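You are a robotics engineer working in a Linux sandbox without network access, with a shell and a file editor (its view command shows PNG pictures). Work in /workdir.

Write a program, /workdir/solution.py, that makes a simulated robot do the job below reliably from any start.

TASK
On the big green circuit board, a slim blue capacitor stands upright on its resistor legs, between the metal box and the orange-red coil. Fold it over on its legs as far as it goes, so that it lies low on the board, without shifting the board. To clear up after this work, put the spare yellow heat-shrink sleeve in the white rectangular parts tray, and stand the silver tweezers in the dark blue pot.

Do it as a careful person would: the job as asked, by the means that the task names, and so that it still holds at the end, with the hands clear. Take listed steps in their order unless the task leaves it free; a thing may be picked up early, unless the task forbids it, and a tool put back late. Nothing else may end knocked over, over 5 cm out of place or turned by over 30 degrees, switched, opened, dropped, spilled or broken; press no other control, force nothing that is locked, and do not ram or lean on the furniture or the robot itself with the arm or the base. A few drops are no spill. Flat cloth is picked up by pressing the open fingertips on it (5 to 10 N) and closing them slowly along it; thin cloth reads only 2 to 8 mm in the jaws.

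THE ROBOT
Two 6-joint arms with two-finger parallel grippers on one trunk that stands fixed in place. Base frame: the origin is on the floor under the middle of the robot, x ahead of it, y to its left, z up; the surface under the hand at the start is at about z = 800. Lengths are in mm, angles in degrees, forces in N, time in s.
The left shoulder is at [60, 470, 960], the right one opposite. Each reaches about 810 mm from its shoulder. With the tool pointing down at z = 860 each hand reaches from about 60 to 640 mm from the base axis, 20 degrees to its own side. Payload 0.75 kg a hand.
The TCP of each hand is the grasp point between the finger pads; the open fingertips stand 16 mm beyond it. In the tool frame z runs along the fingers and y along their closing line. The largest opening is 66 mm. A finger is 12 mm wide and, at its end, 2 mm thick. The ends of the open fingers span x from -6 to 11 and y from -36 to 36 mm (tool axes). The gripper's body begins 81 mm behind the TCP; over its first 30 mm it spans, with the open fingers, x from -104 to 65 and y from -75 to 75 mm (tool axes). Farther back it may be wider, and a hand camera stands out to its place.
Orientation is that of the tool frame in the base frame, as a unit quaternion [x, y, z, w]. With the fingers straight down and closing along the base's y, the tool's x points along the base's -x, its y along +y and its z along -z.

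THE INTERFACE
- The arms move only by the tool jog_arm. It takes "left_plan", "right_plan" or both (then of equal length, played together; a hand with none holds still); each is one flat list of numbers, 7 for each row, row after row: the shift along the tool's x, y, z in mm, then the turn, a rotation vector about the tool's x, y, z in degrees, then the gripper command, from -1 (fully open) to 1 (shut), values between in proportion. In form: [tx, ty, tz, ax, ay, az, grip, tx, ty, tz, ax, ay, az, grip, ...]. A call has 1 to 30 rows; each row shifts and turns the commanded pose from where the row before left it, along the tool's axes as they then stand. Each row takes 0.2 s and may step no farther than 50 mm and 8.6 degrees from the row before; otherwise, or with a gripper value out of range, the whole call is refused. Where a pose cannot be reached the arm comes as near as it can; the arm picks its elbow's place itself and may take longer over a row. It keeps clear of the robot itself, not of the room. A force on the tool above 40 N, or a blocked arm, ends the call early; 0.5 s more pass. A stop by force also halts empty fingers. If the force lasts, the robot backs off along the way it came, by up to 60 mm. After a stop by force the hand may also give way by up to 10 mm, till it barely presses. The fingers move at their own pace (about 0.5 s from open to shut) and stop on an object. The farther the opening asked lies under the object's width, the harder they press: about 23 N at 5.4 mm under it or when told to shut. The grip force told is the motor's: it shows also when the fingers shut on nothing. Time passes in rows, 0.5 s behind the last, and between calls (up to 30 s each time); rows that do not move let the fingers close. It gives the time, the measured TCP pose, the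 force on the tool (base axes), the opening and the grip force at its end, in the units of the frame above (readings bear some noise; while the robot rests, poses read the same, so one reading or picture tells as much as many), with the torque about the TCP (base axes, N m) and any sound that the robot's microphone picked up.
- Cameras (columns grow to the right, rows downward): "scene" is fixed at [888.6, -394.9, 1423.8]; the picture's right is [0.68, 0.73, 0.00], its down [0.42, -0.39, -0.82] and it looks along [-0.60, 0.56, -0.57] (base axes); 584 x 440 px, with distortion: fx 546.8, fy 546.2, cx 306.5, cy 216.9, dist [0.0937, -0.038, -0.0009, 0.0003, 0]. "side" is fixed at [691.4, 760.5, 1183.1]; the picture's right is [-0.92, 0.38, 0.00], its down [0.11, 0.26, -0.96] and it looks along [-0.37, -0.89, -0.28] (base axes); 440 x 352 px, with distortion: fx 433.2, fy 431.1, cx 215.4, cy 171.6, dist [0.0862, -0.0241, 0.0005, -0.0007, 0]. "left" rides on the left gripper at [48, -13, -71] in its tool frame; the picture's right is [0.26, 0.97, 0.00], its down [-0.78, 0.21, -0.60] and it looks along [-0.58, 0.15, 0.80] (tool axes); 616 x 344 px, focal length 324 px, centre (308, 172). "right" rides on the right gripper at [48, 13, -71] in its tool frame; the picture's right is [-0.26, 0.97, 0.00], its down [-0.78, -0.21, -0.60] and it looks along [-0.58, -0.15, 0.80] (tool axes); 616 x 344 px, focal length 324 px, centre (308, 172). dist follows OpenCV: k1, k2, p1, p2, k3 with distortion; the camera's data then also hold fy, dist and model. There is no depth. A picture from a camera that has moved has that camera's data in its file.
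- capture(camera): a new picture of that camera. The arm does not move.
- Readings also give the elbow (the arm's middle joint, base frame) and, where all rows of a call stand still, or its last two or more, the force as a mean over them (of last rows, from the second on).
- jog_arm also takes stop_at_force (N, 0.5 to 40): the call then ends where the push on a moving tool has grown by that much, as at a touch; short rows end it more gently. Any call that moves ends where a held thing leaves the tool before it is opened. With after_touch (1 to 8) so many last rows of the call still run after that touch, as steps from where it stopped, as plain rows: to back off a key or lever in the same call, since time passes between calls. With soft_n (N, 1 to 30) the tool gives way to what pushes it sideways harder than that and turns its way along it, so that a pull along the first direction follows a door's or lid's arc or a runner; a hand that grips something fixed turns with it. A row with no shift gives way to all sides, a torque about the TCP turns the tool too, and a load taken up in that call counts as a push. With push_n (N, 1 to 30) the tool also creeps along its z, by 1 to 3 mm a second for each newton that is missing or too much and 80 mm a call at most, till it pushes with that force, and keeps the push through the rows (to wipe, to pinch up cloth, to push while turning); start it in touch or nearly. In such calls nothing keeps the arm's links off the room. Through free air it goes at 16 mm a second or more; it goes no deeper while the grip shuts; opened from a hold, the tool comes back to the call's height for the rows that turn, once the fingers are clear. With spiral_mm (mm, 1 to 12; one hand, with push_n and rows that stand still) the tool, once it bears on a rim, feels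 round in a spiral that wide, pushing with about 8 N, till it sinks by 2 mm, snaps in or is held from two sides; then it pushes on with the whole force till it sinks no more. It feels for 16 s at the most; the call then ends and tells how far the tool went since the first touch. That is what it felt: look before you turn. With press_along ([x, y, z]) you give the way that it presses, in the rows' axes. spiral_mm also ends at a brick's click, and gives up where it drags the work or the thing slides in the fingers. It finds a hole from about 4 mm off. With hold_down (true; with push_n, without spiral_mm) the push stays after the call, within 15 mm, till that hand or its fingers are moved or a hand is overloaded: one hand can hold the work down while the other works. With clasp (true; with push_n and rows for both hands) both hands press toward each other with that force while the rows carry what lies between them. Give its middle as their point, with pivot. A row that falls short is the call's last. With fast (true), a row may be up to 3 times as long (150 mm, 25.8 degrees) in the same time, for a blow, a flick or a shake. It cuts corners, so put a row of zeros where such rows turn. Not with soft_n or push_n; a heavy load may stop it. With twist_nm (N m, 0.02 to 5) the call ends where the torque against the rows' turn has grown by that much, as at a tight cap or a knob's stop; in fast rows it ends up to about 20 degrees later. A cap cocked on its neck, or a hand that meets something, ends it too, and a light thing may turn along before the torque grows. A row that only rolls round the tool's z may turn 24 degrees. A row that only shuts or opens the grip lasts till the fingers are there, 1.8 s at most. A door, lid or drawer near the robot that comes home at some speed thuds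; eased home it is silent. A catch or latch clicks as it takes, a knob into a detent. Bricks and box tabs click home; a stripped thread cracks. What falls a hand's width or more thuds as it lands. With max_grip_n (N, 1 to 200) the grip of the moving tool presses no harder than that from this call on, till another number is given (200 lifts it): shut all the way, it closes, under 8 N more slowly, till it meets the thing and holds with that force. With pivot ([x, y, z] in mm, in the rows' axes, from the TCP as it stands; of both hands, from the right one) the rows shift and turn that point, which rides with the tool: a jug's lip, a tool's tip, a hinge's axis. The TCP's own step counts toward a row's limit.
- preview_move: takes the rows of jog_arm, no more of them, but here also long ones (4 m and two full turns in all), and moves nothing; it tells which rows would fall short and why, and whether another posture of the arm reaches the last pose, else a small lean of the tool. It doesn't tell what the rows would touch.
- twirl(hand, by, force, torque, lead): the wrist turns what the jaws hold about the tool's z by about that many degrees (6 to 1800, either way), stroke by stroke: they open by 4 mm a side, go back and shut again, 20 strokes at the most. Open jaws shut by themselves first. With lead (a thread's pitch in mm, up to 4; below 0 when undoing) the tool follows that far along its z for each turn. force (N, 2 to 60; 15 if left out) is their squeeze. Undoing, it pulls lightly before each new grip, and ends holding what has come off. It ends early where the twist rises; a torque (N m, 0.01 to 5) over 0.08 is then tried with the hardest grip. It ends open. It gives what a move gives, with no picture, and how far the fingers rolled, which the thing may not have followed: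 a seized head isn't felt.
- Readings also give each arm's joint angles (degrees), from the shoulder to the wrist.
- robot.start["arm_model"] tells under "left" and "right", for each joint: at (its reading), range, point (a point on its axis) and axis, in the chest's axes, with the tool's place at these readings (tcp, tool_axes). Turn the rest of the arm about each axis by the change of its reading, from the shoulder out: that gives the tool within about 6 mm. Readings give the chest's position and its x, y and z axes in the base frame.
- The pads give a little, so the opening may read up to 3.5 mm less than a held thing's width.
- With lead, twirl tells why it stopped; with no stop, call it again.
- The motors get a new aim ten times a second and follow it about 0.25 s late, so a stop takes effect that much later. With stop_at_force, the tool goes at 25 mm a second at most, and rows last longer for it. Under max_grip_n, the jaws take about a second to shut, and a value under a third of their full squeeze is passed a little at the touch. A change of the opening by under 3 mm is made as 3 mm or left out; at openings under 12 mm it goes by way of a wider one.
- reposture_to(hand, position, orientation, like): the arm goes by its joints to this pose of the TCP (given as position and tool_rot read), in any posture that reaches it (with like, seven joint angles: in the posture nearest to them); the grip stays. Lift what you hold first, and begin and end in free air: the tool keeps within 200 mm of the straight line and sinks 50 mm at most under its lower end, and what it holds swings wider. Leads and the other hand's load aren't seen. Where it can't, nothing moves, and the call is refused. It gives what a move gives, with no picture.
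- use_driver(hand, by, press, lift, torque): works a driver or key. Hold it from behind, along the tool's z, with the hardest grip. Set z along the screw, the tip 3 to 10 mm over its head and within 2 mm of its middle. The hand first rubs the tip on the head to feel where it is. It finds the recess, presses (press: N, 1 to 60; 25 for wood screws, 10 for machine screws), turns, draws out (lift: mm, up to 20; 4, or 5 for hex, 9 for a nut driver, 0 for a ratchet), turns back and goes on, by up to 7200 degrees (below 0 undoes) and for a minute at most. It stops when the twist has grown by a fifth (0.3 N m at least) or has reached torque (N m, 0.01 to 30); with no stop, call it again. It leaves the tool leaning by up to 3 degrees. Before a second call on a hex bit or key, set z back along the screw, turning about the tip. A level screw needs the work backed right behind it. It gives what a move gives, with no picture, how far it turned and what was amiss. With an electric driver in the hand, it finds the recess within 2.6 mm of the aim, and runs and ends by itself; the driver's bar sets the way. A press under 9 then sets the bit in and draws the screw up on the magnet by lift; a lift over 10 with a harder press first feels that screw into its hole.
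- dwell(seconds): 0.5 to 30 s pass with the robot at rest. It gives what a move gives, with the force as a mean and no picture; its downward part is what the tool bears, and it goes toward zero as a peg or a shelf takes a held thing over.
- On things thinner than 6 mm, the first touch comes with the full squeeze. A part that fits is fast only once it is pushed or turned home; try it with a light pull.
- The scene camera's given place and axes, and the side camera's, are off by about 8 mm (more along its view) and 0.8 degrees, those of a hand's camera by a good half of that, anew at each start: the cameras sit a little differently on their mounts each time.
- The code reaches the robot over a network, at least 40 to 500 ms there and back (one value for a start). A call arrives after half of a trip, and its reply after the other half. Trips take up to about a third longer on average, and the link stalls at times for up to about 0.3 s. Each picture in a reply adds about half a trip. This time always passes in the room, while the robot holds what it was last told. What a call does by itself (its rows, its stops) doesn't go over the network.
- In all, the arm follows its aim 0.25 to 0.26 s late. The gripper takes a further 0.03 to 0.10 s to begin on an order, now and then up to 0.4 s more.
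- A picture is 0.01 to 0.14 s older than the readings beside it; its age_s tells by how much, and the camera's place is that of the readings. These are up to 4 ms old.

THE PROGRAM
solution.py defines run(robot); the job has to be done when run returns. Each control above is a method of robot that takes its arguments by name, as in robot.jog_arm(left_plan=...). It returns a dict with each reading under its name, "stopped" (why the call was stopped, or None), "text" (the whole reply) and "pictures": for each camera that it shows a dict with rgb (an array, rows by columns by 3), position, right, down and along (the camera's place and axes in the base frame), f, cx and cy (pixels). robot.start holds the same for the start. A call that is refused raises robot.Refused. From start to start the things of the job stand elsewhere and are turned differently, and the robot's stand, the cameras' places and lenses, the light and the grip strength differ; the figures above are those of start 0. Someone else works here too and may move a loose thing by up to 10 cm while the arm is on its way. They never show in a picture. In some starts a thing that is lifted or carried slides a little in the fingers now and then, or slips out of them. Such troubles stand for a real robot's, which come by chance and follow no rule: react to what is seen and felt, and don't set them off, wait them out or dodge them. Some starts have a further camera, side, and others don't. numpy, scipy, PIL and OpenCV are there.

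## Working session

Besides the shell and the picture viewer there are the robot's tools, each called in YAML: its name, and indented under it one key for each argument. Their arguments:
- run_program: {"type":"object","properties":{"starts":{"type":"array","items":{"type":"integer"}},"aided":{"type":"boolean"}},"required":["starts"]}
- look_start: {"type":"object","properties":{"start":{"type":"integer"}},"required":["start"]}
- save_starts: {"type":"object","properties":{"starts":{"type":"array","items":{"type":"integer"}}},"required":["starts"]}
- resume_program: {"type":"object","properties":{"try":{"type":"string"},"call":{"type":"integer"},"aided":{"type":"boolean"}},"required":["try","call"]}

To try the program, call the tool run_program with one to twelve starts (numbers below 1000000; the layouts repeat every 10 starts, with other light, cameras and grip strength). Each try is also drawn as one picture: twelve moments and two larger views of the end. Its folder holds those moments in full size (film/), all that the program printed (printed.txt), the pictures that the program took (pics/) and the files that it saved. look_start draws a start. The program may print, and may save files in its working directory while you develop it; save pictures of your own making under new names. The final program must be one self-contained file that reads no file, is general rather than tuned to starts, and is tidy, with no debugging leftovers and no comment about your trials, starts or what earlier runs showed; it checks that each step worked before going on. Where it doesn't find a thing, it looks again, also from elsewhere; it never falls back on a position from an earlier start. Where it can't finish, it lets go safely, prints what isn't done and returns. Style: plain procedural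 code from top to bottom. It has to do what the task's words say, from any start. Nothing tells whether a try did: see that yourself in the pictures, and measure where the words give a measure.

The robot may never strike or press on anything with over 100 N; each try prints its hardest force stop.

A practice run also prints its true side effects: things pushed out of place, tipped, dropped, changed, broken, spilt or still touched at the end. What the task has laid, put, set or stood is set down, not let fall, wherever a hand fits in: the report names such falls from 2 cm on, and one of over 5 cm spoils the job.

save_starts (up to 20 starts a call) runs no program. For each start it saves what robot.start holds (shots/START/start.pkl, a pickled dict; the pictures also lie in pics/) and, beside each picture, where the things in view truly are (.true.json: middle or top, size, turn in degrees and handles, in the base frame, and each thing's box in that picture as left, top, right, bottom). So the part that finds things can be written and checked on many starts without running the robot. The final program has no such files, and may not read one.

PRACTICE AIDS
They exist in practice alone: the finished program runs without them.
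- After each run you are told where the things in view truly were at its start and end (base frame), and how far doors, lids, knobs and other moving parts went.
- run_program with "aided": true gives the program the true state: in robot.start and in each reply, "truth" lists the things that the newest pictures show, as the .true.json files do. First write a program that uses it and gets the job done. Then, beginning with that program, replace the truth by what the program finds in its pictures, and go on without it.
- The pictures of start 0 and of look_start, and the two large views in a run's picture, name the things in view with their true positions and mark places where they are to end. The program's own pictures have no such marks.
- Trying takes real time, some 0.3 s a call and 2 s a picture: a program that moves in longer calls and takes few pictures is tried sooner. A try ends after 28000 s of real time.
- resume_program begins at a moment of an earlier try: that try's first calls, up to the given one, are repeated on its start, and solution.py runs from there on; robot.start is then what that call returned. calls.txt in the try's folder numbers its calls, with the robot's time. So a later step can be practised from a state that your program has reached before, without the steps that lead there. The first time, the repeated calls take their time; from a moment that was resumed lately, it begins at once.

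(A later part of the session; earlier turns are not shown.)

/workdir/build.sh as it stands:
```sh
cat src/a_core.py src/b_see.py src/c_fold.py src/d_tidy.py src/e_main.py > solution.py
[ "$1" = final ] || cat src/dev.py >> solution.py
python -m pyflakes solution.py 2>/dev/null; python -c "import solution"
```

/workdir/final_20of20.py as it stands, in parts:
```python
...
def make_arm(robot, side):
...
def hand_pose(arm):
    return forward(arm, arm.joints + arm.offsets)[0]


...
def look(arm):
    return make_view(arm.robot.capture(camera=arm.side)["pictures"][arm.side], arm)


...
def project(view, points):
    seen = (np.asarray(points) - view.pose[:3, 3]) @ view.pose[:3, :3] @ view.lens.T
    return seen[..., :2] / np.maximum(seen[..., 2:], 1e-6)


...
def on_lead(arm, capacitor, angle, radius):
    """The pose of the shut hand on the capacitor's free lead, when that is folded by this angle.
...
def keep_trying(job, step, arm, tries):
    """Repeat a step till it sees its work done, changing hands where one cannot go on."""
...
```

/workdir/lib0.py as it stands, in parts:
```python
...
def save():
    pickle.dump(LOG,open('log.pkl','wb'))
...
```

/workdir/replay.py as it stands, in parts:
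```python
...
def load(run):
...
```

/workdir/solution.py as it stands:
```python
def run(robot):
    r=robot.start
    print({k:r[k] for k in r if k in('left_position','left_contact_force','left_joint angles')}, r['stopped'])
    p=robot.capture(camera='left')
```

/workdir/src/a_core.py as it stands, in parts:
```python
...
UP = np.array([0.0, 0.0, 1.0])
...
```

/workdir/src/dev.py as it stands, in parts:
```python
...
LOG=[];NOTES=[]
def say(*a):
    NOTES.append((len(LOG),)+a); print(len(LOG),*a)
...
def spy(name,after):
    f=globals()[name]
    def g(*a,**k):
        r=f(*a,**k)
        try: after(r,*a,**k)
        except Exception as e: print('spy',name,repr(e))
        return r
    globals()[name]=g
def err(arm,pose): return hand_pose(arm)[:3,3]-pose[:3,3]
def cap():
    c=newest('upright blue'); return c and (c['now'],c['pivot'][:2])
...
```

View /workdir/v/a.png

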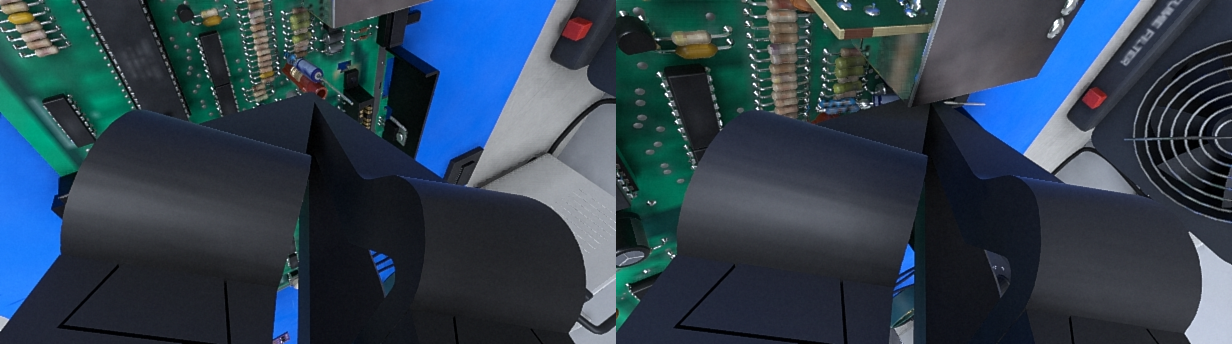

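resume_program:
  try: "runs/052_start3052"
  call: 49

```text
start 3052: the program ran to its end; ended at 127 s after 1 calls; force stops 0; side effects: main board is still touched; picture: runs/054_start3052/film.png
truly, at the start (base frame, mm): wide heat-shrink sleeve middle [410.0, 220.0, 803.0], turned -90.0 degrees; white parts tray top [380.0, 100.0, 803.0], turned -90.0 degrees; curved tweezers middle [403.0, -45.0, 801.0], turned 18.0 degrees; tool pot middle [406.0, -245.0, 840.0], turned -177.0 degrees; tweezers leaf middle [404.0, -45.0, 805.0], turned to 5.0 degrees (shut 5.0, open 0.0); cement resistor middle [362.0, 100.0, 806.0], turned -96.0 degrees; cement resistor middle [386.0, 100.0, 806.0], turned -82.0 degrees; white parts tray middle [380.0, 100.0, 807.0], turned -90.0 degrees; two-amp ceramic fuse middle [410.0, 86.0, 806.0], turned -70.0 degrees; one-amp ceramic fuse middle [416.0, 116.0, 806.0], turned -90.0 degrees; wide heat-shrink sleeve middle [534.0, -122.0, 805.0], turned -80.0 degrees; thin heat-shrink sleeve middle [538.0, -52.0, 803.0], turned -70.0 degrees; solid-core audio wire middle [580.0, -172.0, 803.0], turned -90.0 degrees; processor chip middle [599.0, -42.0, 811.0], turned -90.0 degrees; board power switch middle [612.0, -94.0, 816.0], slid to 0.0 (shut 0.0, open 6.0); test cartridge middle [546.0, -290.0, 809.0], turned -90.0 degrees
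truly, at the end (base frame, mm): upright blue capacitor middle [663.0, 111.0, 824.0], turned to 0.0 degrees (shut 0.0, open 68.0); wide heat-shrink sleeve middle [410.0, 220.0, 803.0], turned -90.0 degrees; white parts tray top [380.0, 100.0, 803.0], turned -90.0 degrees; curved tweezers middle [403.0, -45.0, 801.0], turned 18.0 degrees; tool pot middle [406.0, -245.0, 840.0], turned -177.0 degrees; processor chip middle [599.0, -42.0, 811.0], turned -90.0 degrees; thin heat-shrink sleeve middle [538.0, -52.0, 803.0], turned -70.0 degrees; board power switch middle [612.0, -94.0, 816.0], slid to 0.0 (shut 0.0, open 6.0); video chip middle [609.0, 122.0, 811.0], turned -90.0 degrees; wide heat-shrink sleeve middle [534.0, -122.0, 805.0], turned -80.0 degrees; console circuit board middle [643.0, 29.0, 819.0], turned -90.0 degrees; reset button middle [649.0, -94.0, 814.0], slid to -0.0 (shut 0.0, open 2.0); channel switch middle [726.0, 110.0, 810.0], slid to 0.1 (shut 0.0, open 5.0); ram two memory chip middle [649.0, 15.0, 811.0], turned -90.0 degrees; blue bench mat middle [675.0, -30.0, 801.0], turned -90.0 degrees; ram one memory chip middle [669.0, 15.0, 811.0], turned -90.0 degrees
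truly, parts that move: tweezers leaf turns from 5 (shut) to 0 (open) degrees: 5 at the start, 5 to 5 on the way, 5 at the end; board power switch slides from 0 (shut) to 6 (open) mm: 0 at the start, 0 to 0 on the way, 0 at the end; vice screw knob turns from 0 (shut) to 2340 (open) degrees: 0 at the start, 0 to 0 on the way, 0 at the end; reset button slides from 0 (shut) to 2 (open) mm: -0 at the start, -0 to -0 on the way, -0 at the end; upright blue capacitor turns from 0 (shut) to 68 (open) degrees: 0 at the start, 0 to 0 on the way, 0 at the end; channel switch slides from 0 (shut) to 5 (open) mm: 0.1 at the start, 0.1 to 0.1 on the way, 0.1 at the end
{'left_position': [642.2, 115.6, 861.5], 'left_contact_force': [8.3, -4.6, 2.8], 'left_joint angles': [33.0, 60.0, 0.0, 33.9, -6.7, 58.5, -76.5]} None
```

```bash
cd /workdir && cp final_20of20.py solution.py && python - <<'EOF'
import pickle,numpy as np,glob,cv2
from PIL import Image
L,N=pickle.load(open('/workdir/runs/053_start3052/log.pkl','rb'))
a=np.array(L[49][2]['pictures']['left']['rgb'])
b=np.array(Image.open(sorted(glob.glob('runs/054_start3052/pics/*left.png'))[-1]).convert('RGB'))
c=np.array(Image.open(sorted(glob.glob('runs/049_start32/pics/*left.png'))[-1]).convert('RGB'))
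Image.fromarray(np.hstack([cv2.resize(i[20:160,250:390],None,fx=3,fy=3,interpolation=cv2.INTER_CUBIC) for i in (a,b,c)])).save('v/a.png')
EOF
```

```text
(no output)
```

View /workdir/v/a.png

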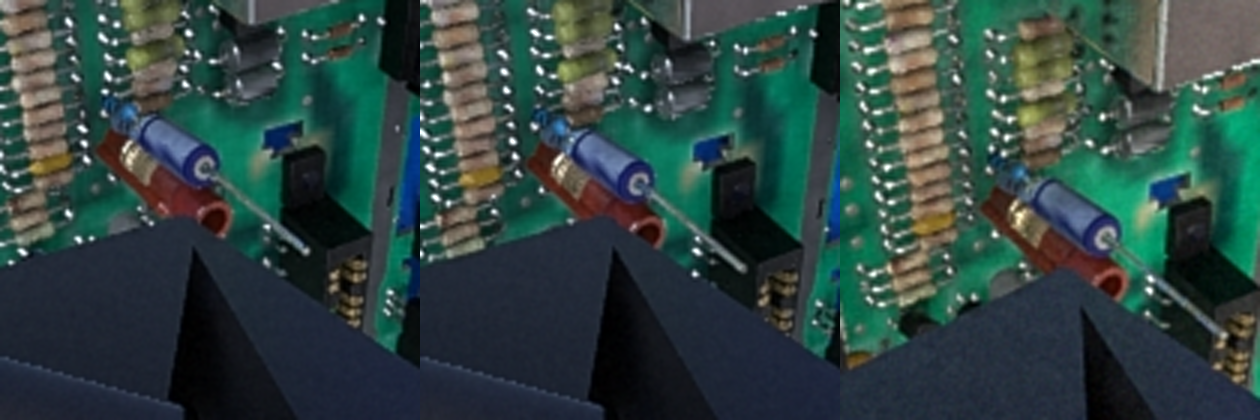

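```bash
cd /workdir && cat > src/exp3.py <<'EOF'
def local(c,v): return np.array([v@c.ahead,v@np.cross(UP,c.ahead),v[2]])
NP=[0]
def shot(a,c):
    v=look(a);im=cv2.resize(v.rgb,None,fx=4,fy=4,interpolation=cv2.INTER_CUBIC);h=hand_pose(a)
    for x in (-5,0,5):
        p=project(v,h[:3,3]+x*h[:3,0]);cv2.circle(im,tuple(((p+0.5)*4).round().astype(int)),3,(255,255*(x==0),0),-1)
    p=((project(v,h[:3,3])+0.5)*4).round().astype(int)
    NP[0]+=1;cv2.imwrite('end%d.png'%NP[0],im[p[1]-160:p[1]+90,p[0]-330:p[0]+290,::-1])
spy('reach_behind',lambda r,a,c:say('behind',r,local(c,err(a,on_lead(a,c,c.angle-10,45))),'foot',c.foot,cap()))
spy('fold_over',lambda r,a,c:(say('end',local(c,err(a,on_lead(a,c,68,42)))),shot(a,c)))
def job(robot):
    left, right = make_arm(robot, "left"), make_arm(robot, "right")
    left.other, right.other = right, left
    left.seen = right.seen = {}
    keep_trying("fold the capacitor over", fold_capacitor, left, 5)
    say([(t['centre'],t['yaw']) for k in (len(LOG)-1,) for t in LOG[k][2]['truth'] if 'console circuit' in t['name']])
EOF
sh build.sh && cat src/exp3.py >> solution.py
```

```text
(no output)
```

run_program:
  starts: [3052,32,47,8057,40,44]
  aided: true

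```text
start 3052: the program ran to its end; ended at 437 s after 162 calls; force stops 1, the hardest at 40 N; side effects: none; picture: runs/055_start3052/film.png
truly, at the start (base frame, mm): wide heat-shrink sleeve middle [410.0, 220.0, 803.0], turned -90.0 degrees; white parts tray top [380.0, 100.0, 803.0], turned -90.0 degrees; curved tweezers middle [403.0, -45.0, 801.0], turned 18.0 degrees; tool pot middle [406.0, -245.0, 840.0], turned -177.0 degrees; tweezers leaf middle [404.0, -45.0, 805.0], turned to 5.0 degrees (shut 5.0, open 0.0); cement resistor middle [362.0, 100.0, 806.0], turned -96.0 degrees; cement resistor middle [386.0, 100.0, 806.0], turned -82.0 degrees; white parts tray middle [380.0, 100.0, 807.0], turned -90.0 degrees; two-amp ceramic fuse middle [410.0, 86.0, 806.0], turned -70.0 degrees; one-amp ceramic fuse middle [416.0, 116.0, 806.0], turned -90.0 degrees; wide heat-shrink sleeve middle [534.0, -122.0, 805.0], turned -80.0 degrees; thin heat-shrink sleeve middle [538.0, -52.0, 803.0], turned -70.0 degrees; solid-core audio wire middle [580.0, -172.0, 803.0], turned -90.0 degrees; processor chip middle [599.0, -42.0, 811.0], turned -90.0 degrees; board power switch middle [612.0, -94.0, 816.0], slid to 0.0 (shut 0.0, open 6.0); test cartridge middle [546.0, -290.0, 809.0], turned -90.0 degrees
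truly, at the end (base frame, mm): upright blue capacitor middle [686.0, 106.0, 823.0], turned to 21.5 degrees (shut 0.0, open 68.0); wide heat-shrink sleeve middle [410.0, 220.0, 803.0], turned -90.0 degrees; white parts tray top [380.0, 100.0, 803.0], turned -90.0 degrees; curved tweezers middle [403.0, -45.0, 801.0], turned 18.0 degrees; tool pot middle [406.0, -245.0, 840.0], turned -177.0 degrees; iron cord middle [599.0, -450.0, 806.0]; test cartridge middle [546.0, -290.0, 809.0], turned -90.0 degrees; flux brush middle [559.0, 345.0, 807.0], turned -28.0 degrees; block battery middle [593.0, -616.0, 808.0], turned 105.0 degrees; wand cable middle [648.0, 539.0, 807.0]; red test lead middle [546.0, -738.0, 806.0]; solvent dish middle [650.0, 385.0, 815.0], turned -90.0 degrees; block battery middle [668.0, -585.0, 808.0], turned 80.0 degrees; soldering iron middle [722.0, -470.0, 840.0], turned -90.0 degrees; black test lead middle [579.0, -750.0, 809.0]
truly, parts that move: tweezers leaf turns from 5 (shut) to 0 (open) degrees: 5 at the start, 5 to 5 on the way, 5 at the end; board power switch slides from 0 (shut) to 6 (open) mm: 0 at the start, 0 to 0.2 on the way, 0.2 at the end; vice screw knob turns from 0 (shut) to 2340 (open) degrees: 0 at the start, 0 to 0 on the way, 0 at the end; upright blue capacitor turns from 0 (shut) to 68 (open) degrees: -0 at the start, -0 to 21.5 on the way, 21.5 at the end; phase trimmer wheel turns from -130 (shut) to 130 (open) degrees: -0 at the start, -0 to -0 on the way, -0 at the end; hue trimmer wheel turns from -130 (shut) to 130 (open) degrees: -0 at the start, -0 to -0 on the way, -0 at the end; channel switch slides from 0 (shut) to 5 (open) mm: 0 at the start, 0 to 0.2 on the way, 0.2 at the end; reset button slides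 from 0 (shut) to 2 (open) mm: -0 at the start, -0 to -0 on the way, -0 at the end
49 behind True [ 0.  -0.9  0.3] foot [662.5 106.  805.5] (0.0, [664.0, 107.0])
50 STOP right stopped in row 7 (right hand): the force on the tool passed its limit 
58 behind True [-1.3 -3.2  2. ] foot [662.5 106.  805.5] (0.0, [664.0, 107.0])
60 end [-1.1  1.3  6.9]
73 angle 23.0 (21.5, [679.0, 102.0])
88 behind True [-0.3  0.9 -2.3] foot [677.8 101.5 805.5] (21.5, [679.0, 102.0])
89 unfinished the left hand cannot reach [716. 104. 823.]
111 angle 12.5 (21.5, [679.0, 102.0])
111 unfinished the upright capacitor cannot be found
128 angle 12.5 (21.5, [679.0, 102.0])
128 unfinished the upright capacitor cannot be found
145 angle 12.5 (21.5, [679.0, 102.0])
145 unfinished the upright capacitor cannot be found
162 angle 12.5 (21.5, [679.0, 102.0])
162 unfinished the upright capacitor cannot be found
Not done: fold the capacitor over (the upright capacitor cannot be found)
163 []

start 32: the program ran to its end; ended at 149 s after 62 calls; force stops 0; side effects: none; picture: runs/055_start32/film.png
truly, at the start (base frame, mm): upright blue capacitor middle [663.0, 111.0, 824.0], turned to -0.0 degrees (shut 0.0, open 68.0); wide heat-shrink sleeve middle [410.0, 220.0, 803.0], turned -90.0 degrees; white parts tray top [380.0, 100.0, 803.0], turned -90.0 degrees; curved tweezers middle [403.0, -45.0, 801.0], turned 18.0 degrees; tool pot middle [406.0, -245.0, 840.0], turned -177.0 degrees; tweezers leaf middle [404.0, -45.0, 805.0], turned to 5.0 degrees (shut 5.0, open 0.0); cement resistor middle [362.0, 100.0, 806.0], turned -96.0 degrees; cement resistor middle [386.0, 100.0, 806.0], turned -82.0 degrees; white parts tray middle [380.0, 100.0, 807.0], turned -90.0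 degrees; one-amp ceramic fuse middle [416.0, 116.0, 806.0], turned -90.0 degrees; two-amp ceramic fuse middle [410.0, 86.0, 806.0], turned -70.0 degrees; wide heat-shrink sleeve middle [534.0, -122.0, 805.0], turned -80.0 degrees; thin heat-shrink sleeve middle [538.0, -52.0, 803.0], turned -70.0 degrees; solid-core audio wire middle [580.0, -172.0, 803.0], turned -90.0 degrees; processor chip middle [599.0, -42.0, 811.0], turned -90.0 degrees; test cartridge middle [546.0, -290.0, 809.0], turned -90.0 degrees
truly, at the end (base frame, mm): upright blue capacitor middle [679.0, 110.0, 813.0], turned to 68.0 degrees (shut 0.0, open 68.0); wide heat-shrink sleeve middle [410.0, 220.0, 803.0], turned -90.0 degrees; white parts tray top [380.0, 100.0, 803.0], turned -90.0 degrees; curved tweezers middle [403.0, -45.0, 801.0], turned 18.0 degrees; tool pot middle [406.0, -245.0, 840.0], turned -177.0 degrees; video chip middle [608.0, 121.0, 811.0], turned -90.0 degrees; phase trimmer wheel middle [635.0, 48.0, 810.0], turned to -0.0 degrees (shut -130.0, open 130.0); console circuit board middle [642.0, 28.0, 819.0], turned -90.0 degrees; hue trimmer wheel middle [657.0, 48.0, 810.0], turned to -0.0 degrees (shut -130.0, open 130.0); bus buffer chip middle [628.0, 18.0, 811.0], turned -90.0 degrees; ram two memory chip middle [648.0, 14.0, 811.0], turned -90.0 degrees; ram one memory chip middle [668.0, 14.0, 811.0], turned -90.0 degrees; processor chip middle [598.0, -43.0, 811.0], turned -90.0 degrees; channel switch middle [725.0, 109.0, 810.0], slid to 0.0 (shut 0.0, open 5.0); blue bench mat middle [675.0, -31.0, 801.0], turned -90.0 degrees; thin heat-shrink sleeve middle [538.0, -52.0, 803.0], turned -70.0 degrees
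truly, parts that move: upright blue capacitor turns from 0 (shut) to 68 (open) degrees: -0 at the start, -0 to 68 on the way, 68 at the end; tweezers leaf turns from 5 (shut) to 0 (open) degrees: 5 at the start, 5 to 5 on the way, 5 at the end; phase trimmer wheel turns from -130 (shut) to 130 (open) degrees: -0 at the start, -0 to -0 on the way, -0 at the end; hue trimmer wheel turns from -130 (shut) to 130 (open) degrees: -0 at the start, -0 to -0 on the way, -0 at the end; channel switch slides from 0 (shut) to 5 (open) mm: 0 at the start, 0 to 0 on the way, 0 at the end; board power switch slides from 0 (shut) to 6 (open) mm: 0 at the start, 0 to 0.1 on the way, 0.1 at the end; reset button slides from 0 (shut) to 2 (open) mm: -0 at the start, -0 to -0 on the way, -0 at the end
48 behind True [1.6 1.  0.3] foot [661.5 106.5 805.5] (0.0, [663.0, 107.0])
50 end [-7.1 -4.5 -6.7]
63 angle 68.0 (68.0, [662.0, 106.0])
Done: fold the capacitor over
63 [([642.0, 28.0, 819.0], -90.0)]

start 47: the program ran to its end; ended at 151 s after 62 calls; force stops 0; side effects: none; picture: runs/055_start47/film.png
truly, at the start (base frame, mm): upright blue capacitor middle [663.0, 111.0, 824.0], turned to -0.0 degrees (shut 0.0, open 68.0); wide heat-shrink sleeve middle [410.0, 220.0, 803.0], turned -90.0 degrees; white parts tray top [380.0, 100.0, 803.0], turned -90.0 degrees; curved tweezers middle [299.0, 35.0, 801.0], turned 91.0 degrees; tool pot middle [348.0, -247.0, 840.0], turned 53.0 degrees; tweezers leaf middle [299.0, 35.0, 805.0], turned to 5.0 degrees (shut 5.0, open 0.0); cement resistor middle [362.0, 100.0, 806.0], turned -96.0 degrees; cement resistor middle [386.0, 100.0, 806.0], turned -82.0 degrees; white parts tray middle [380.0, 100.0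, 807.0], turned -90.0 degrees; two-amp ceramic fuse middle [410.0, 86.0, 806.0], turned -70.0 degrees; one-amp ceramic fuse middle [416.0, 116.0, 806.0], turned -90.0 degrees; thin heat-shrink sleeve middle [538.0, -52.0, 803.0], turned -70.0 degrees; wide heat-shrink sleeve middle [534.0, -122.0, 805.0], turned -80.0 degrees; processor chip middle [599.0, -42.0, 811.0], turned -90.0 degrees; solid-core audio wire middle [580.0, -172.0, 803.0], turned -90.0 degrees; board power switch middle [612.0, -94.0, 816.0], slid to 0.0 (shut 0.0, open 6.0)
truly, at the end (base frame, mm): upright blue capacitor middle [680.0, 110.0, 813.0], turned to 68.0 degrees (shut 0.0, open 68.0); wide heat-shrink sleeve middle [410.0, 220.0, 803.0], turned -90.0 degrees; white parts tray top [380.0, 100.0, 803.0], turned -90.0 degrees; curved tweezers middle [299.0, 35.0, 801.0], turned 91.0 degrees; tool pot middle [348.0, -247.0, 840.0], turned 53.0 degrees; video chip middle [608.0, 121.0, 811.0], turned -90.0 degrees; phase trimmer wheel middle [635.0, 48.0, 810.0], turned to -0.0 degrees (shut -130.0, open 130.0); bus buffer chip middle [628.0, 18.0, 811.0], turned -90.0 degrees; console circuit board middle [642.0, 28.0, 819.0], turned -90.0 degrees; hue trimmer wheel middle [657.0, 48.0, 810.0], turned to -0.0 degrees (shut -130.0, open 130.0); ram two memory chip middle [648.0, 14.0, 811.0], turned -90.0 degrees; ram one memory chip middle [668.0, 14.0, 811.0], turned -90.0 degrees; processor chip middle [598.0, -43.0, 811.0], turned -90.0 degrees; channel switch middle [726.0, 109.0, 810.0], slid to 0.0 (shut 0.0, open 5.0); blue bench mat middle [675.0, -31.0, 801.0], turned -90.0 degrees; thin heat-shrink sleeve middle [537.0, -53.0, 803.0], turned -70.0 degrees
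truly, parts that move: upright blue capacitor turns from 0 (shut) to 68 (open) degrees: -0 at the start, -0 to 68 on the way, 68 at the end; tweezers leaf turns from 5 (shut) to 0 (open) degrees: 5 at the start, 5 to 5 on the way, 5 at the end; board power switch slides from 0 (shut) to 6 (open) mm: 0 at the start, 0 to 0.1 on the way, 0.1 at the end; phase trimmer wheel turns from -130 (shut) to 130 (open) degrees: -0 at the start, -0 to -0 on the way, -0 at the end; hue trimmer wheel turns from -130 (shut) to 130 (open) degrees: -0 at the start, -0 to -0 on the way, -0 at the end; channel switch slides from 0 (shut) to 5 (open) mm: 0 at the start, 0 to 0 on the way, 0 at the end; reset button slides from 0 (shut) to 2 (open) mm: -0 at the start, -0 to -0 on the way, -0 at the end
48 behind True [0.2 0.4 0.5] foot [654.5  91.2 807.5] (0.0, [663.0, 107.0])
50 end [-7.9 -4.6 -5.6]
63 angle 68.0 (68.0, [662.0, 106.0])
Done: fold the capacitor over
63 [([642.0, 28.0, 819.0], -90.0)]

start 8057: the program ran to its end; ended at 148 s after 62 calls; force stops 2, the hardest at 40 N; side effects: none; picture: runs/055_start8057/film.png
truly, at the start (base frame, mm): upright blue capacitor middle [663.0, 111.0, 824.0], turned to -0.0 degrees (shut 0.0, open 68.0); wide heat-shrink sleeve middle [410.0, 220.0, 803.0], turned -90.0 degrees; white parts tray top [380.0, 100.0, 803.0], turned -90.0 degrees; curved tweezers middle [299.0, 35.0, 801.0], turned 91.0 degrees; tool pot middle [348.0, -247.0, 840.0], turned 53.0 degrees; cement resistor middle [362.0, 100.0, 806.0], turned -96.0 degrees; tweezers leaf middle [299.0, 35.0, 805.0], turned to 5.0 degrees (shut 5.0, open 0.0); cement resistor middle [386.0, 100.0, 806.0], turned -82.0 degrees; white parts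 tray middle [380.0, 100.0, 807.0], turned -90.0 degrees; one-amp ceramic fuse middle [416.0, 116.0, 806.0], turned -90.0 degrees; two-amp ceramic fuse middle [410.0, 86.0, 806.0], turned -70.0 degrees; thin heat-shrink sleeve middle [538.0, -52.0, 803.0], turned -70.0 degrees; wide heat-shrink sleeve middle [534.0, -122.0, 805.0], turned -80.0 degrees; video chip middle [609.0, 122.0, 811.0], turned -90.0 degrees; processor chip middle [599.0, -42.0, 811.0], turned -90.0 degrees; flux brush middle [559.0, 345.0, 807.0], turned -28.0 degrees
truly, at the end (base frame, mm): upright blue capacitor middle [680.0, 111.0, 813.0], turned to 68.0 degrees (shut 0.0, open 68.0); wide heat-shrink sleeve middle [410.0, 220.0, 803.0], turned -90.0 degrees; white parts tray top [380.0, 100.0, 803.0], turned -90.0 degrees; curved tweezers middle [299.0, 35.0, 801.0], turned 91.0 degrees; tool pot middle [348.0, -247.0, 840.0], turned 53.0 degrees; video chip middle [609.0, 122.0, 811.0], turned -90.0 degrees; phase trimmer wheel middle [636.0, 49.0, 810.0], turned to -0.0 degrees (shut -130.0, open 130.0); console circuit board middle [642.0, 29.0, 819.0], turned -90.0 degrees; hue trimmer wheel middle [658.0, 49.0, 810.0], turned to -0.0 degrees (shut -130.0, open 130.0); bus buffer chip middle [629.0, 19.0, 811.0], turned -90.0 degrees; ram two memory chip middle [649.0, 15.0, 811.0], turned -90.0 degrees; ram one memory chip middle [669.0, 15.0, 811.0], turned -90.0 degrees; processor chip middle [599.0, -42.0, 811.0], turned -90.0 degrees; channel switch middle [726.0, 110.0, 810.0], slid to 0.1 (shut 0.0, open 5.0); blue bench mat middle [675.0, -30.0, 801.0], turned -90.0 degrees; thin heat-shrink sleeve middle [538.0, -52.0, 803.0], turned -70.0 degrees
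truly, parts that move: upright blue capacitor turns from 0 (shut) to 68 (open) degrees: -0 at the start, -0 to 68 on the way, 68 at the end; tweezers leaf turns from 5 (shut) to 0 (open) degrees: 5 at the start, 5 to 5 on the way, 5 at the end; phase trimmer wheel turns from -130 (shut) to 130 (open) degrees: -0 at the start, -0 to -0 on the way, -0 at the end; hue trimmer wheel turns from -130 (shut) to 130 (open) degrees: -0 at the start, -0 to -0 on the way, -0 at the end; channel switch slides from 0 (shut) to 5 (open) mm: 0 at the start, 0 to 0.1 on the way, 0.1 at the end; board power switch slides from 0 (shut) to 6 (open) mm: 0 at the start, 0 to 0.1 on the way, 0.1 at the end; reset button slides from 0 (shut) to 2 (open) mm: -0 at the start, -0 to -0 on the way, -0 at the end; fume fan switch slides from 0 (shut) to 12 (open) mm: 0 at the start, 0 to 0 on the way, 0 at the end
48 behind True [ 0.6 -1.   0. ] foot [652.7  90.9 807. ] (0.0, [663.0, 107.0])
50 end [-6.9 -3.2 -6.4]
52 STOP left stopped in row 16 (left hand): the force on the tool passed its limit 
57 STOP left stopped in row 3 (left hand): the force on the tool passed its limit a
63 angle 67.5 (68.0, [663.0, 107.0])
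Done: fold the capacitor over
63 [([642.0, 29.0, 819.0], -90.0)]

start 40: the program ran to its end; ended at 148 s after 60 calls; force stops 0; side effects: none; picture: runs/055_start40/film.png
truly, at the start (base frame, mm): upright blue capacitor middle [663.0, 161.0, 824.0], turned to -0.0 degrees (shut 0.0, open 68.0); wide heat-shrink sleeve middle [410.0, 270.0, 803.0], turned -90.0 degrees; white parts tray top [380.0, 150.0, 803.0], turned -90.0 degrees; curved tweezers middle [358.0, 31.0, 801.0], turned 173.0 degrees; tool pot middle [443.0, -106.0, 840.0], turned 17.0 degrees; tweezers leaf middle [358.0, 31.0, 805.0], turned to 5.0 degrees (shut 5.0, open 0.0); cement resistor middle [362.0, 150.0, 806.0], turned -96.0 degrees; one-amp ceramic fuse middle [416.0, 166.0, 806.0], turned -90.0 degrees; cement resistor middle [386.0, 150.0, 806.0], turned -82.0 degrees; white parts tray middle [380.0, 150.0, 807.0], turned -90.0 degrees; two-amp ceramic fuse middle [410.0, 136.0, 806.0], turned -70.0 degrees; fine heat-shrink sleeve middle [510.0, -2.0, 803.0], turned -15.0 degrees; wide heat-shrink sleeve middle [534.0, -72.0, 805.0], turned -80.0 degrees; thin heat-shrink sleeve middle [538.0, -2.0, 803.0], turned -70.0 degrees; flux brush middle [559.0, 395.0, 807.0], turned -28.0 degrees; solid-core audio wire middle [580.0, -122.0, 803.0], turned -90.0 degrees
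truly, at the end (base frame, mm): upright blue capacitor middle [680.0, 161.0, 813.0], turned to 68.0 degrees (shut 0.0, open 68.0); wide heat-shrink sleeve middle [410.0, 270.0, 803.0], turned -90.0 degrees; white parts tray top [380.0, 150.0, 803.0], turned -90.0 degrees; curved tweezers middle [358.0, 31.0, 801.0], turned 173.0 degrees; tool pot middle [443.0, -106.0, 840.0], turned 17.0 degrees; video chip middle [609.0, 172.0, 811.0], turned -90.0 degrees; phase trimmer wheel middle [636.0, 99.0, 810.0], turned to 0.0 degrees (shut -130.0, open 130.0); hue trimmer wheel middle [658.0, 99.0, 810.0], turned to 0.0 degrees (shut -130.0, open 130.0); console circuit board middle [643.0, 78.0, 819.0], turned -90.0 degrees; bus buffer chip middle [629.0, 69.0, 811.0], turned -90.0 degrees; ram two memory chip middle [649.0, 65.0, 811.0], turned -90.0 degrees; ram one memory chip middle [669.0, 64.0, 811.0], turned -90.0 degrees; processor chip middle [599.0, 8.0, 811.0], turned -90.0 degrees; channel switch middle [726.0, 159.0, 810.0], slid to 0.0 (shut 0.0, open 5.0); blue bench mat middle [675.0, 20.0, 801.0], turned -90.0 degrees; thin heat-shrink sleeve middle [538.0, -2.0, 803.0], turned -70.0 degrees
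truly, parts that move: upright blue capacitor turns from 0 (shut) to 68 (open) degrees: -0 at the start, -0 to 68 on the way, 68 at the end; tweezers leaf turns from 5 (shut) to 0 (open) degrees: 5 at the start, 5 to 5 on the way, 5 at the end; phase trimmer wheel turns from -130 (shut) to 130 (open) degrees: -0 at the start, -0 to -0 on the way, 0 at the end; hue trimmer wheel turns from -130 (shut) to 130 (open) degrees: -0 at the start, -0 to -0 on the way, 0 at the end; channel switch slides from 0 (shut) to 5 (open) mm: 0 at the start, 0 to 0 on the way, 0 at the end; board power switch slides from 0 (shut) to 6 (open) mm: 0 at the start, 0 to 0 on the way, 0 at the end; reset button slides from 0 (shut) to 2 (open) mm: -0 at the start, -0 to -0 on the way, -0 at the end; fume fan switch slides from 0 (shut) to 12 (open) mm: 0 at the start, 0 to 0 on the way, 0 at the end
47 behind True [ 0.1 -1.1  1.3] foot [661.5 173.1 807.5] (-0.0, [663.0, 157.0])
49 end [-4.5 -2.6 -6.1]
61 angle 67.0 (68.0, [663.0, 157.0])
Done: fold the capacitor over
61 [([643.0, 78.0, 819.0], -90.0)]

start 44: the program ran to its end; ended at 157 s after 61 calls; force stops 0; side effects: none; picture: runs/055_start44/film.png
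truly, at the start (base frame, mm): upright blue capacitor middle [663.0, 211.0, 824.0], turned to -0.0 degrees (shut 0.0, open 68.0); wide heat-shrink sleeve middle [410.0, 320.0, 803.0], turned -90.0 degrees; white parts tray top [380.0, 200.0, 803.0], turned -90.0 degrees; curved tweezers middle [363.0, 93.0, 801.0], turned 153.0 degrees; tool pot middle [357.0, -18.0, 840.0], turned 47.0 degrees; tweezers leaf middle [363.0, 93.0, 805.0], turned to 5.0 degrees (shut 5.0, open 0.0); cement resistor middle [362.0, 200.0, 806.0], turned -96.0 degrees; cement resistor middle [386.0, 200.0, 806.0], turned -82.0 degrees; wide heat-shrink sleeve middle [534.0, -22.0, 805.0], turned -80.0 degrees; white parts tray middle [380.0, 200.0, 807.0], turned -90.0 degrees; two-amp ceramic fuse middle [410.0, 186.0, 806.0], turned -70.0 degrees; one-amp ceramic fuse middle [416.0, 216.0, 806.0], turned -90.0 degrees; thin heat-shrink sleeve middle [538.0, 48.0, 803.0], turned -70.0 degrees; solid-core audio wire middle [581.0, -72.0, 803.0], turned -90.0 degrees; test cartridge middle [546.0, -190.0, 809.0], turned -90.0 degrees; board power switch middle [612.0, 6.0, 816.0], slid to 0.0 (shut 0.0, open 6.0)
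truly, at the end (base frame, mm): upright blue capacitor middle [680.0, 211.0, 813.0], turned to 68.0 degrees (shut 0.0, open 68.0); wide heat-shrink sleeve middle [410.0, 320.0, 803.0], turned -90.0 degrees; white parts tray top [380.0, 200.0, 803.0], turned -90.0 degrees; curved tweezers middle [363.0, 93.0, 801.0], turned 153.0 degrees; tool pot middle [357.0, -18.0, 840.0], turned 47.0 degrees; phase trimmer wheel middle [636.0, 149.0, 810.0], turned to 0.0 degrees (shut -130.0, open 130.0); bus buffer chip middle [629.0, 119.0, 811.0], turned -90.0 degrees; hue trimmer wheel middle [658.0, 149.0, 810.0], turned to 0.0 degrees (shut -130.0, open 130.0); console circuit board middle [642.0, 128.0, 819.0], turned -90.0 degrees; video chip middle [609.0, 222.0, 811.0], turned -90.0 degrees; ram two memory chip middle [649.0, 115.0, 811.0], turned -90.0 degrees; ram one memory chip middle [668.0, 114.0, 811.0], turned -90.0 degrees; processor chip middle [599.0, 58.0, 811.0], turned -90.0 degrees; blue bench mat middle [675.0, 70.0, 801.0], turned -90.0 degrees; channel switch middle [726.0, 210.0, 810.0], slid to 0.0 (shut 0.0, open 5.0); thin heat-shrink sleeve middle [538.0, 48.0, 803.0], turned -70.0 degrees
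truly, parts that move: upright blue capacitor turns from 0 (shut) to 68 (open) degrees: -0 at the start, -0 to 68 on the way, 68 at the end; tweezers leaf turns from 5 (shut) to 0 (open) degrees: 5 at the start, 5 to 5 on the way, 5 at the end; board power switch slides from 0 (shut) to 6 (open) mm: 0 at the start, 0 to 0 on the way, 0 at the end; phase trimmer wheel turns from -130 (shut) to 130 (open) degrees: -0 at the start, -0 to -0 on the way, 0 at the end; hue trimmer wheel turns from -130 (shut) to 130 (open) degrees: -0 at the start, -0 to -0 on the way, 0 at the end; channel switch slides from 0 (shut) to 5 (open) mm: 0 at the start, 0 to 0 on the way, 0 at the end; reset button slides from 0 (shut) to 2 (open) mm: -0 at the start, -0 to -0 on the way, -0 at the end
48 behind True [ 0.7 -0.6 -1.8] foot [655.  208.  807.5] (0.0, [663.0, 207.0])
50 end [-5.  -1.2 -4.4]
62 angle 68.5 (68.0, [663.0, 207.0])
Done: fold the capacitor over
62 [([642.0, 128.0, 819.0], -90.0)]
```

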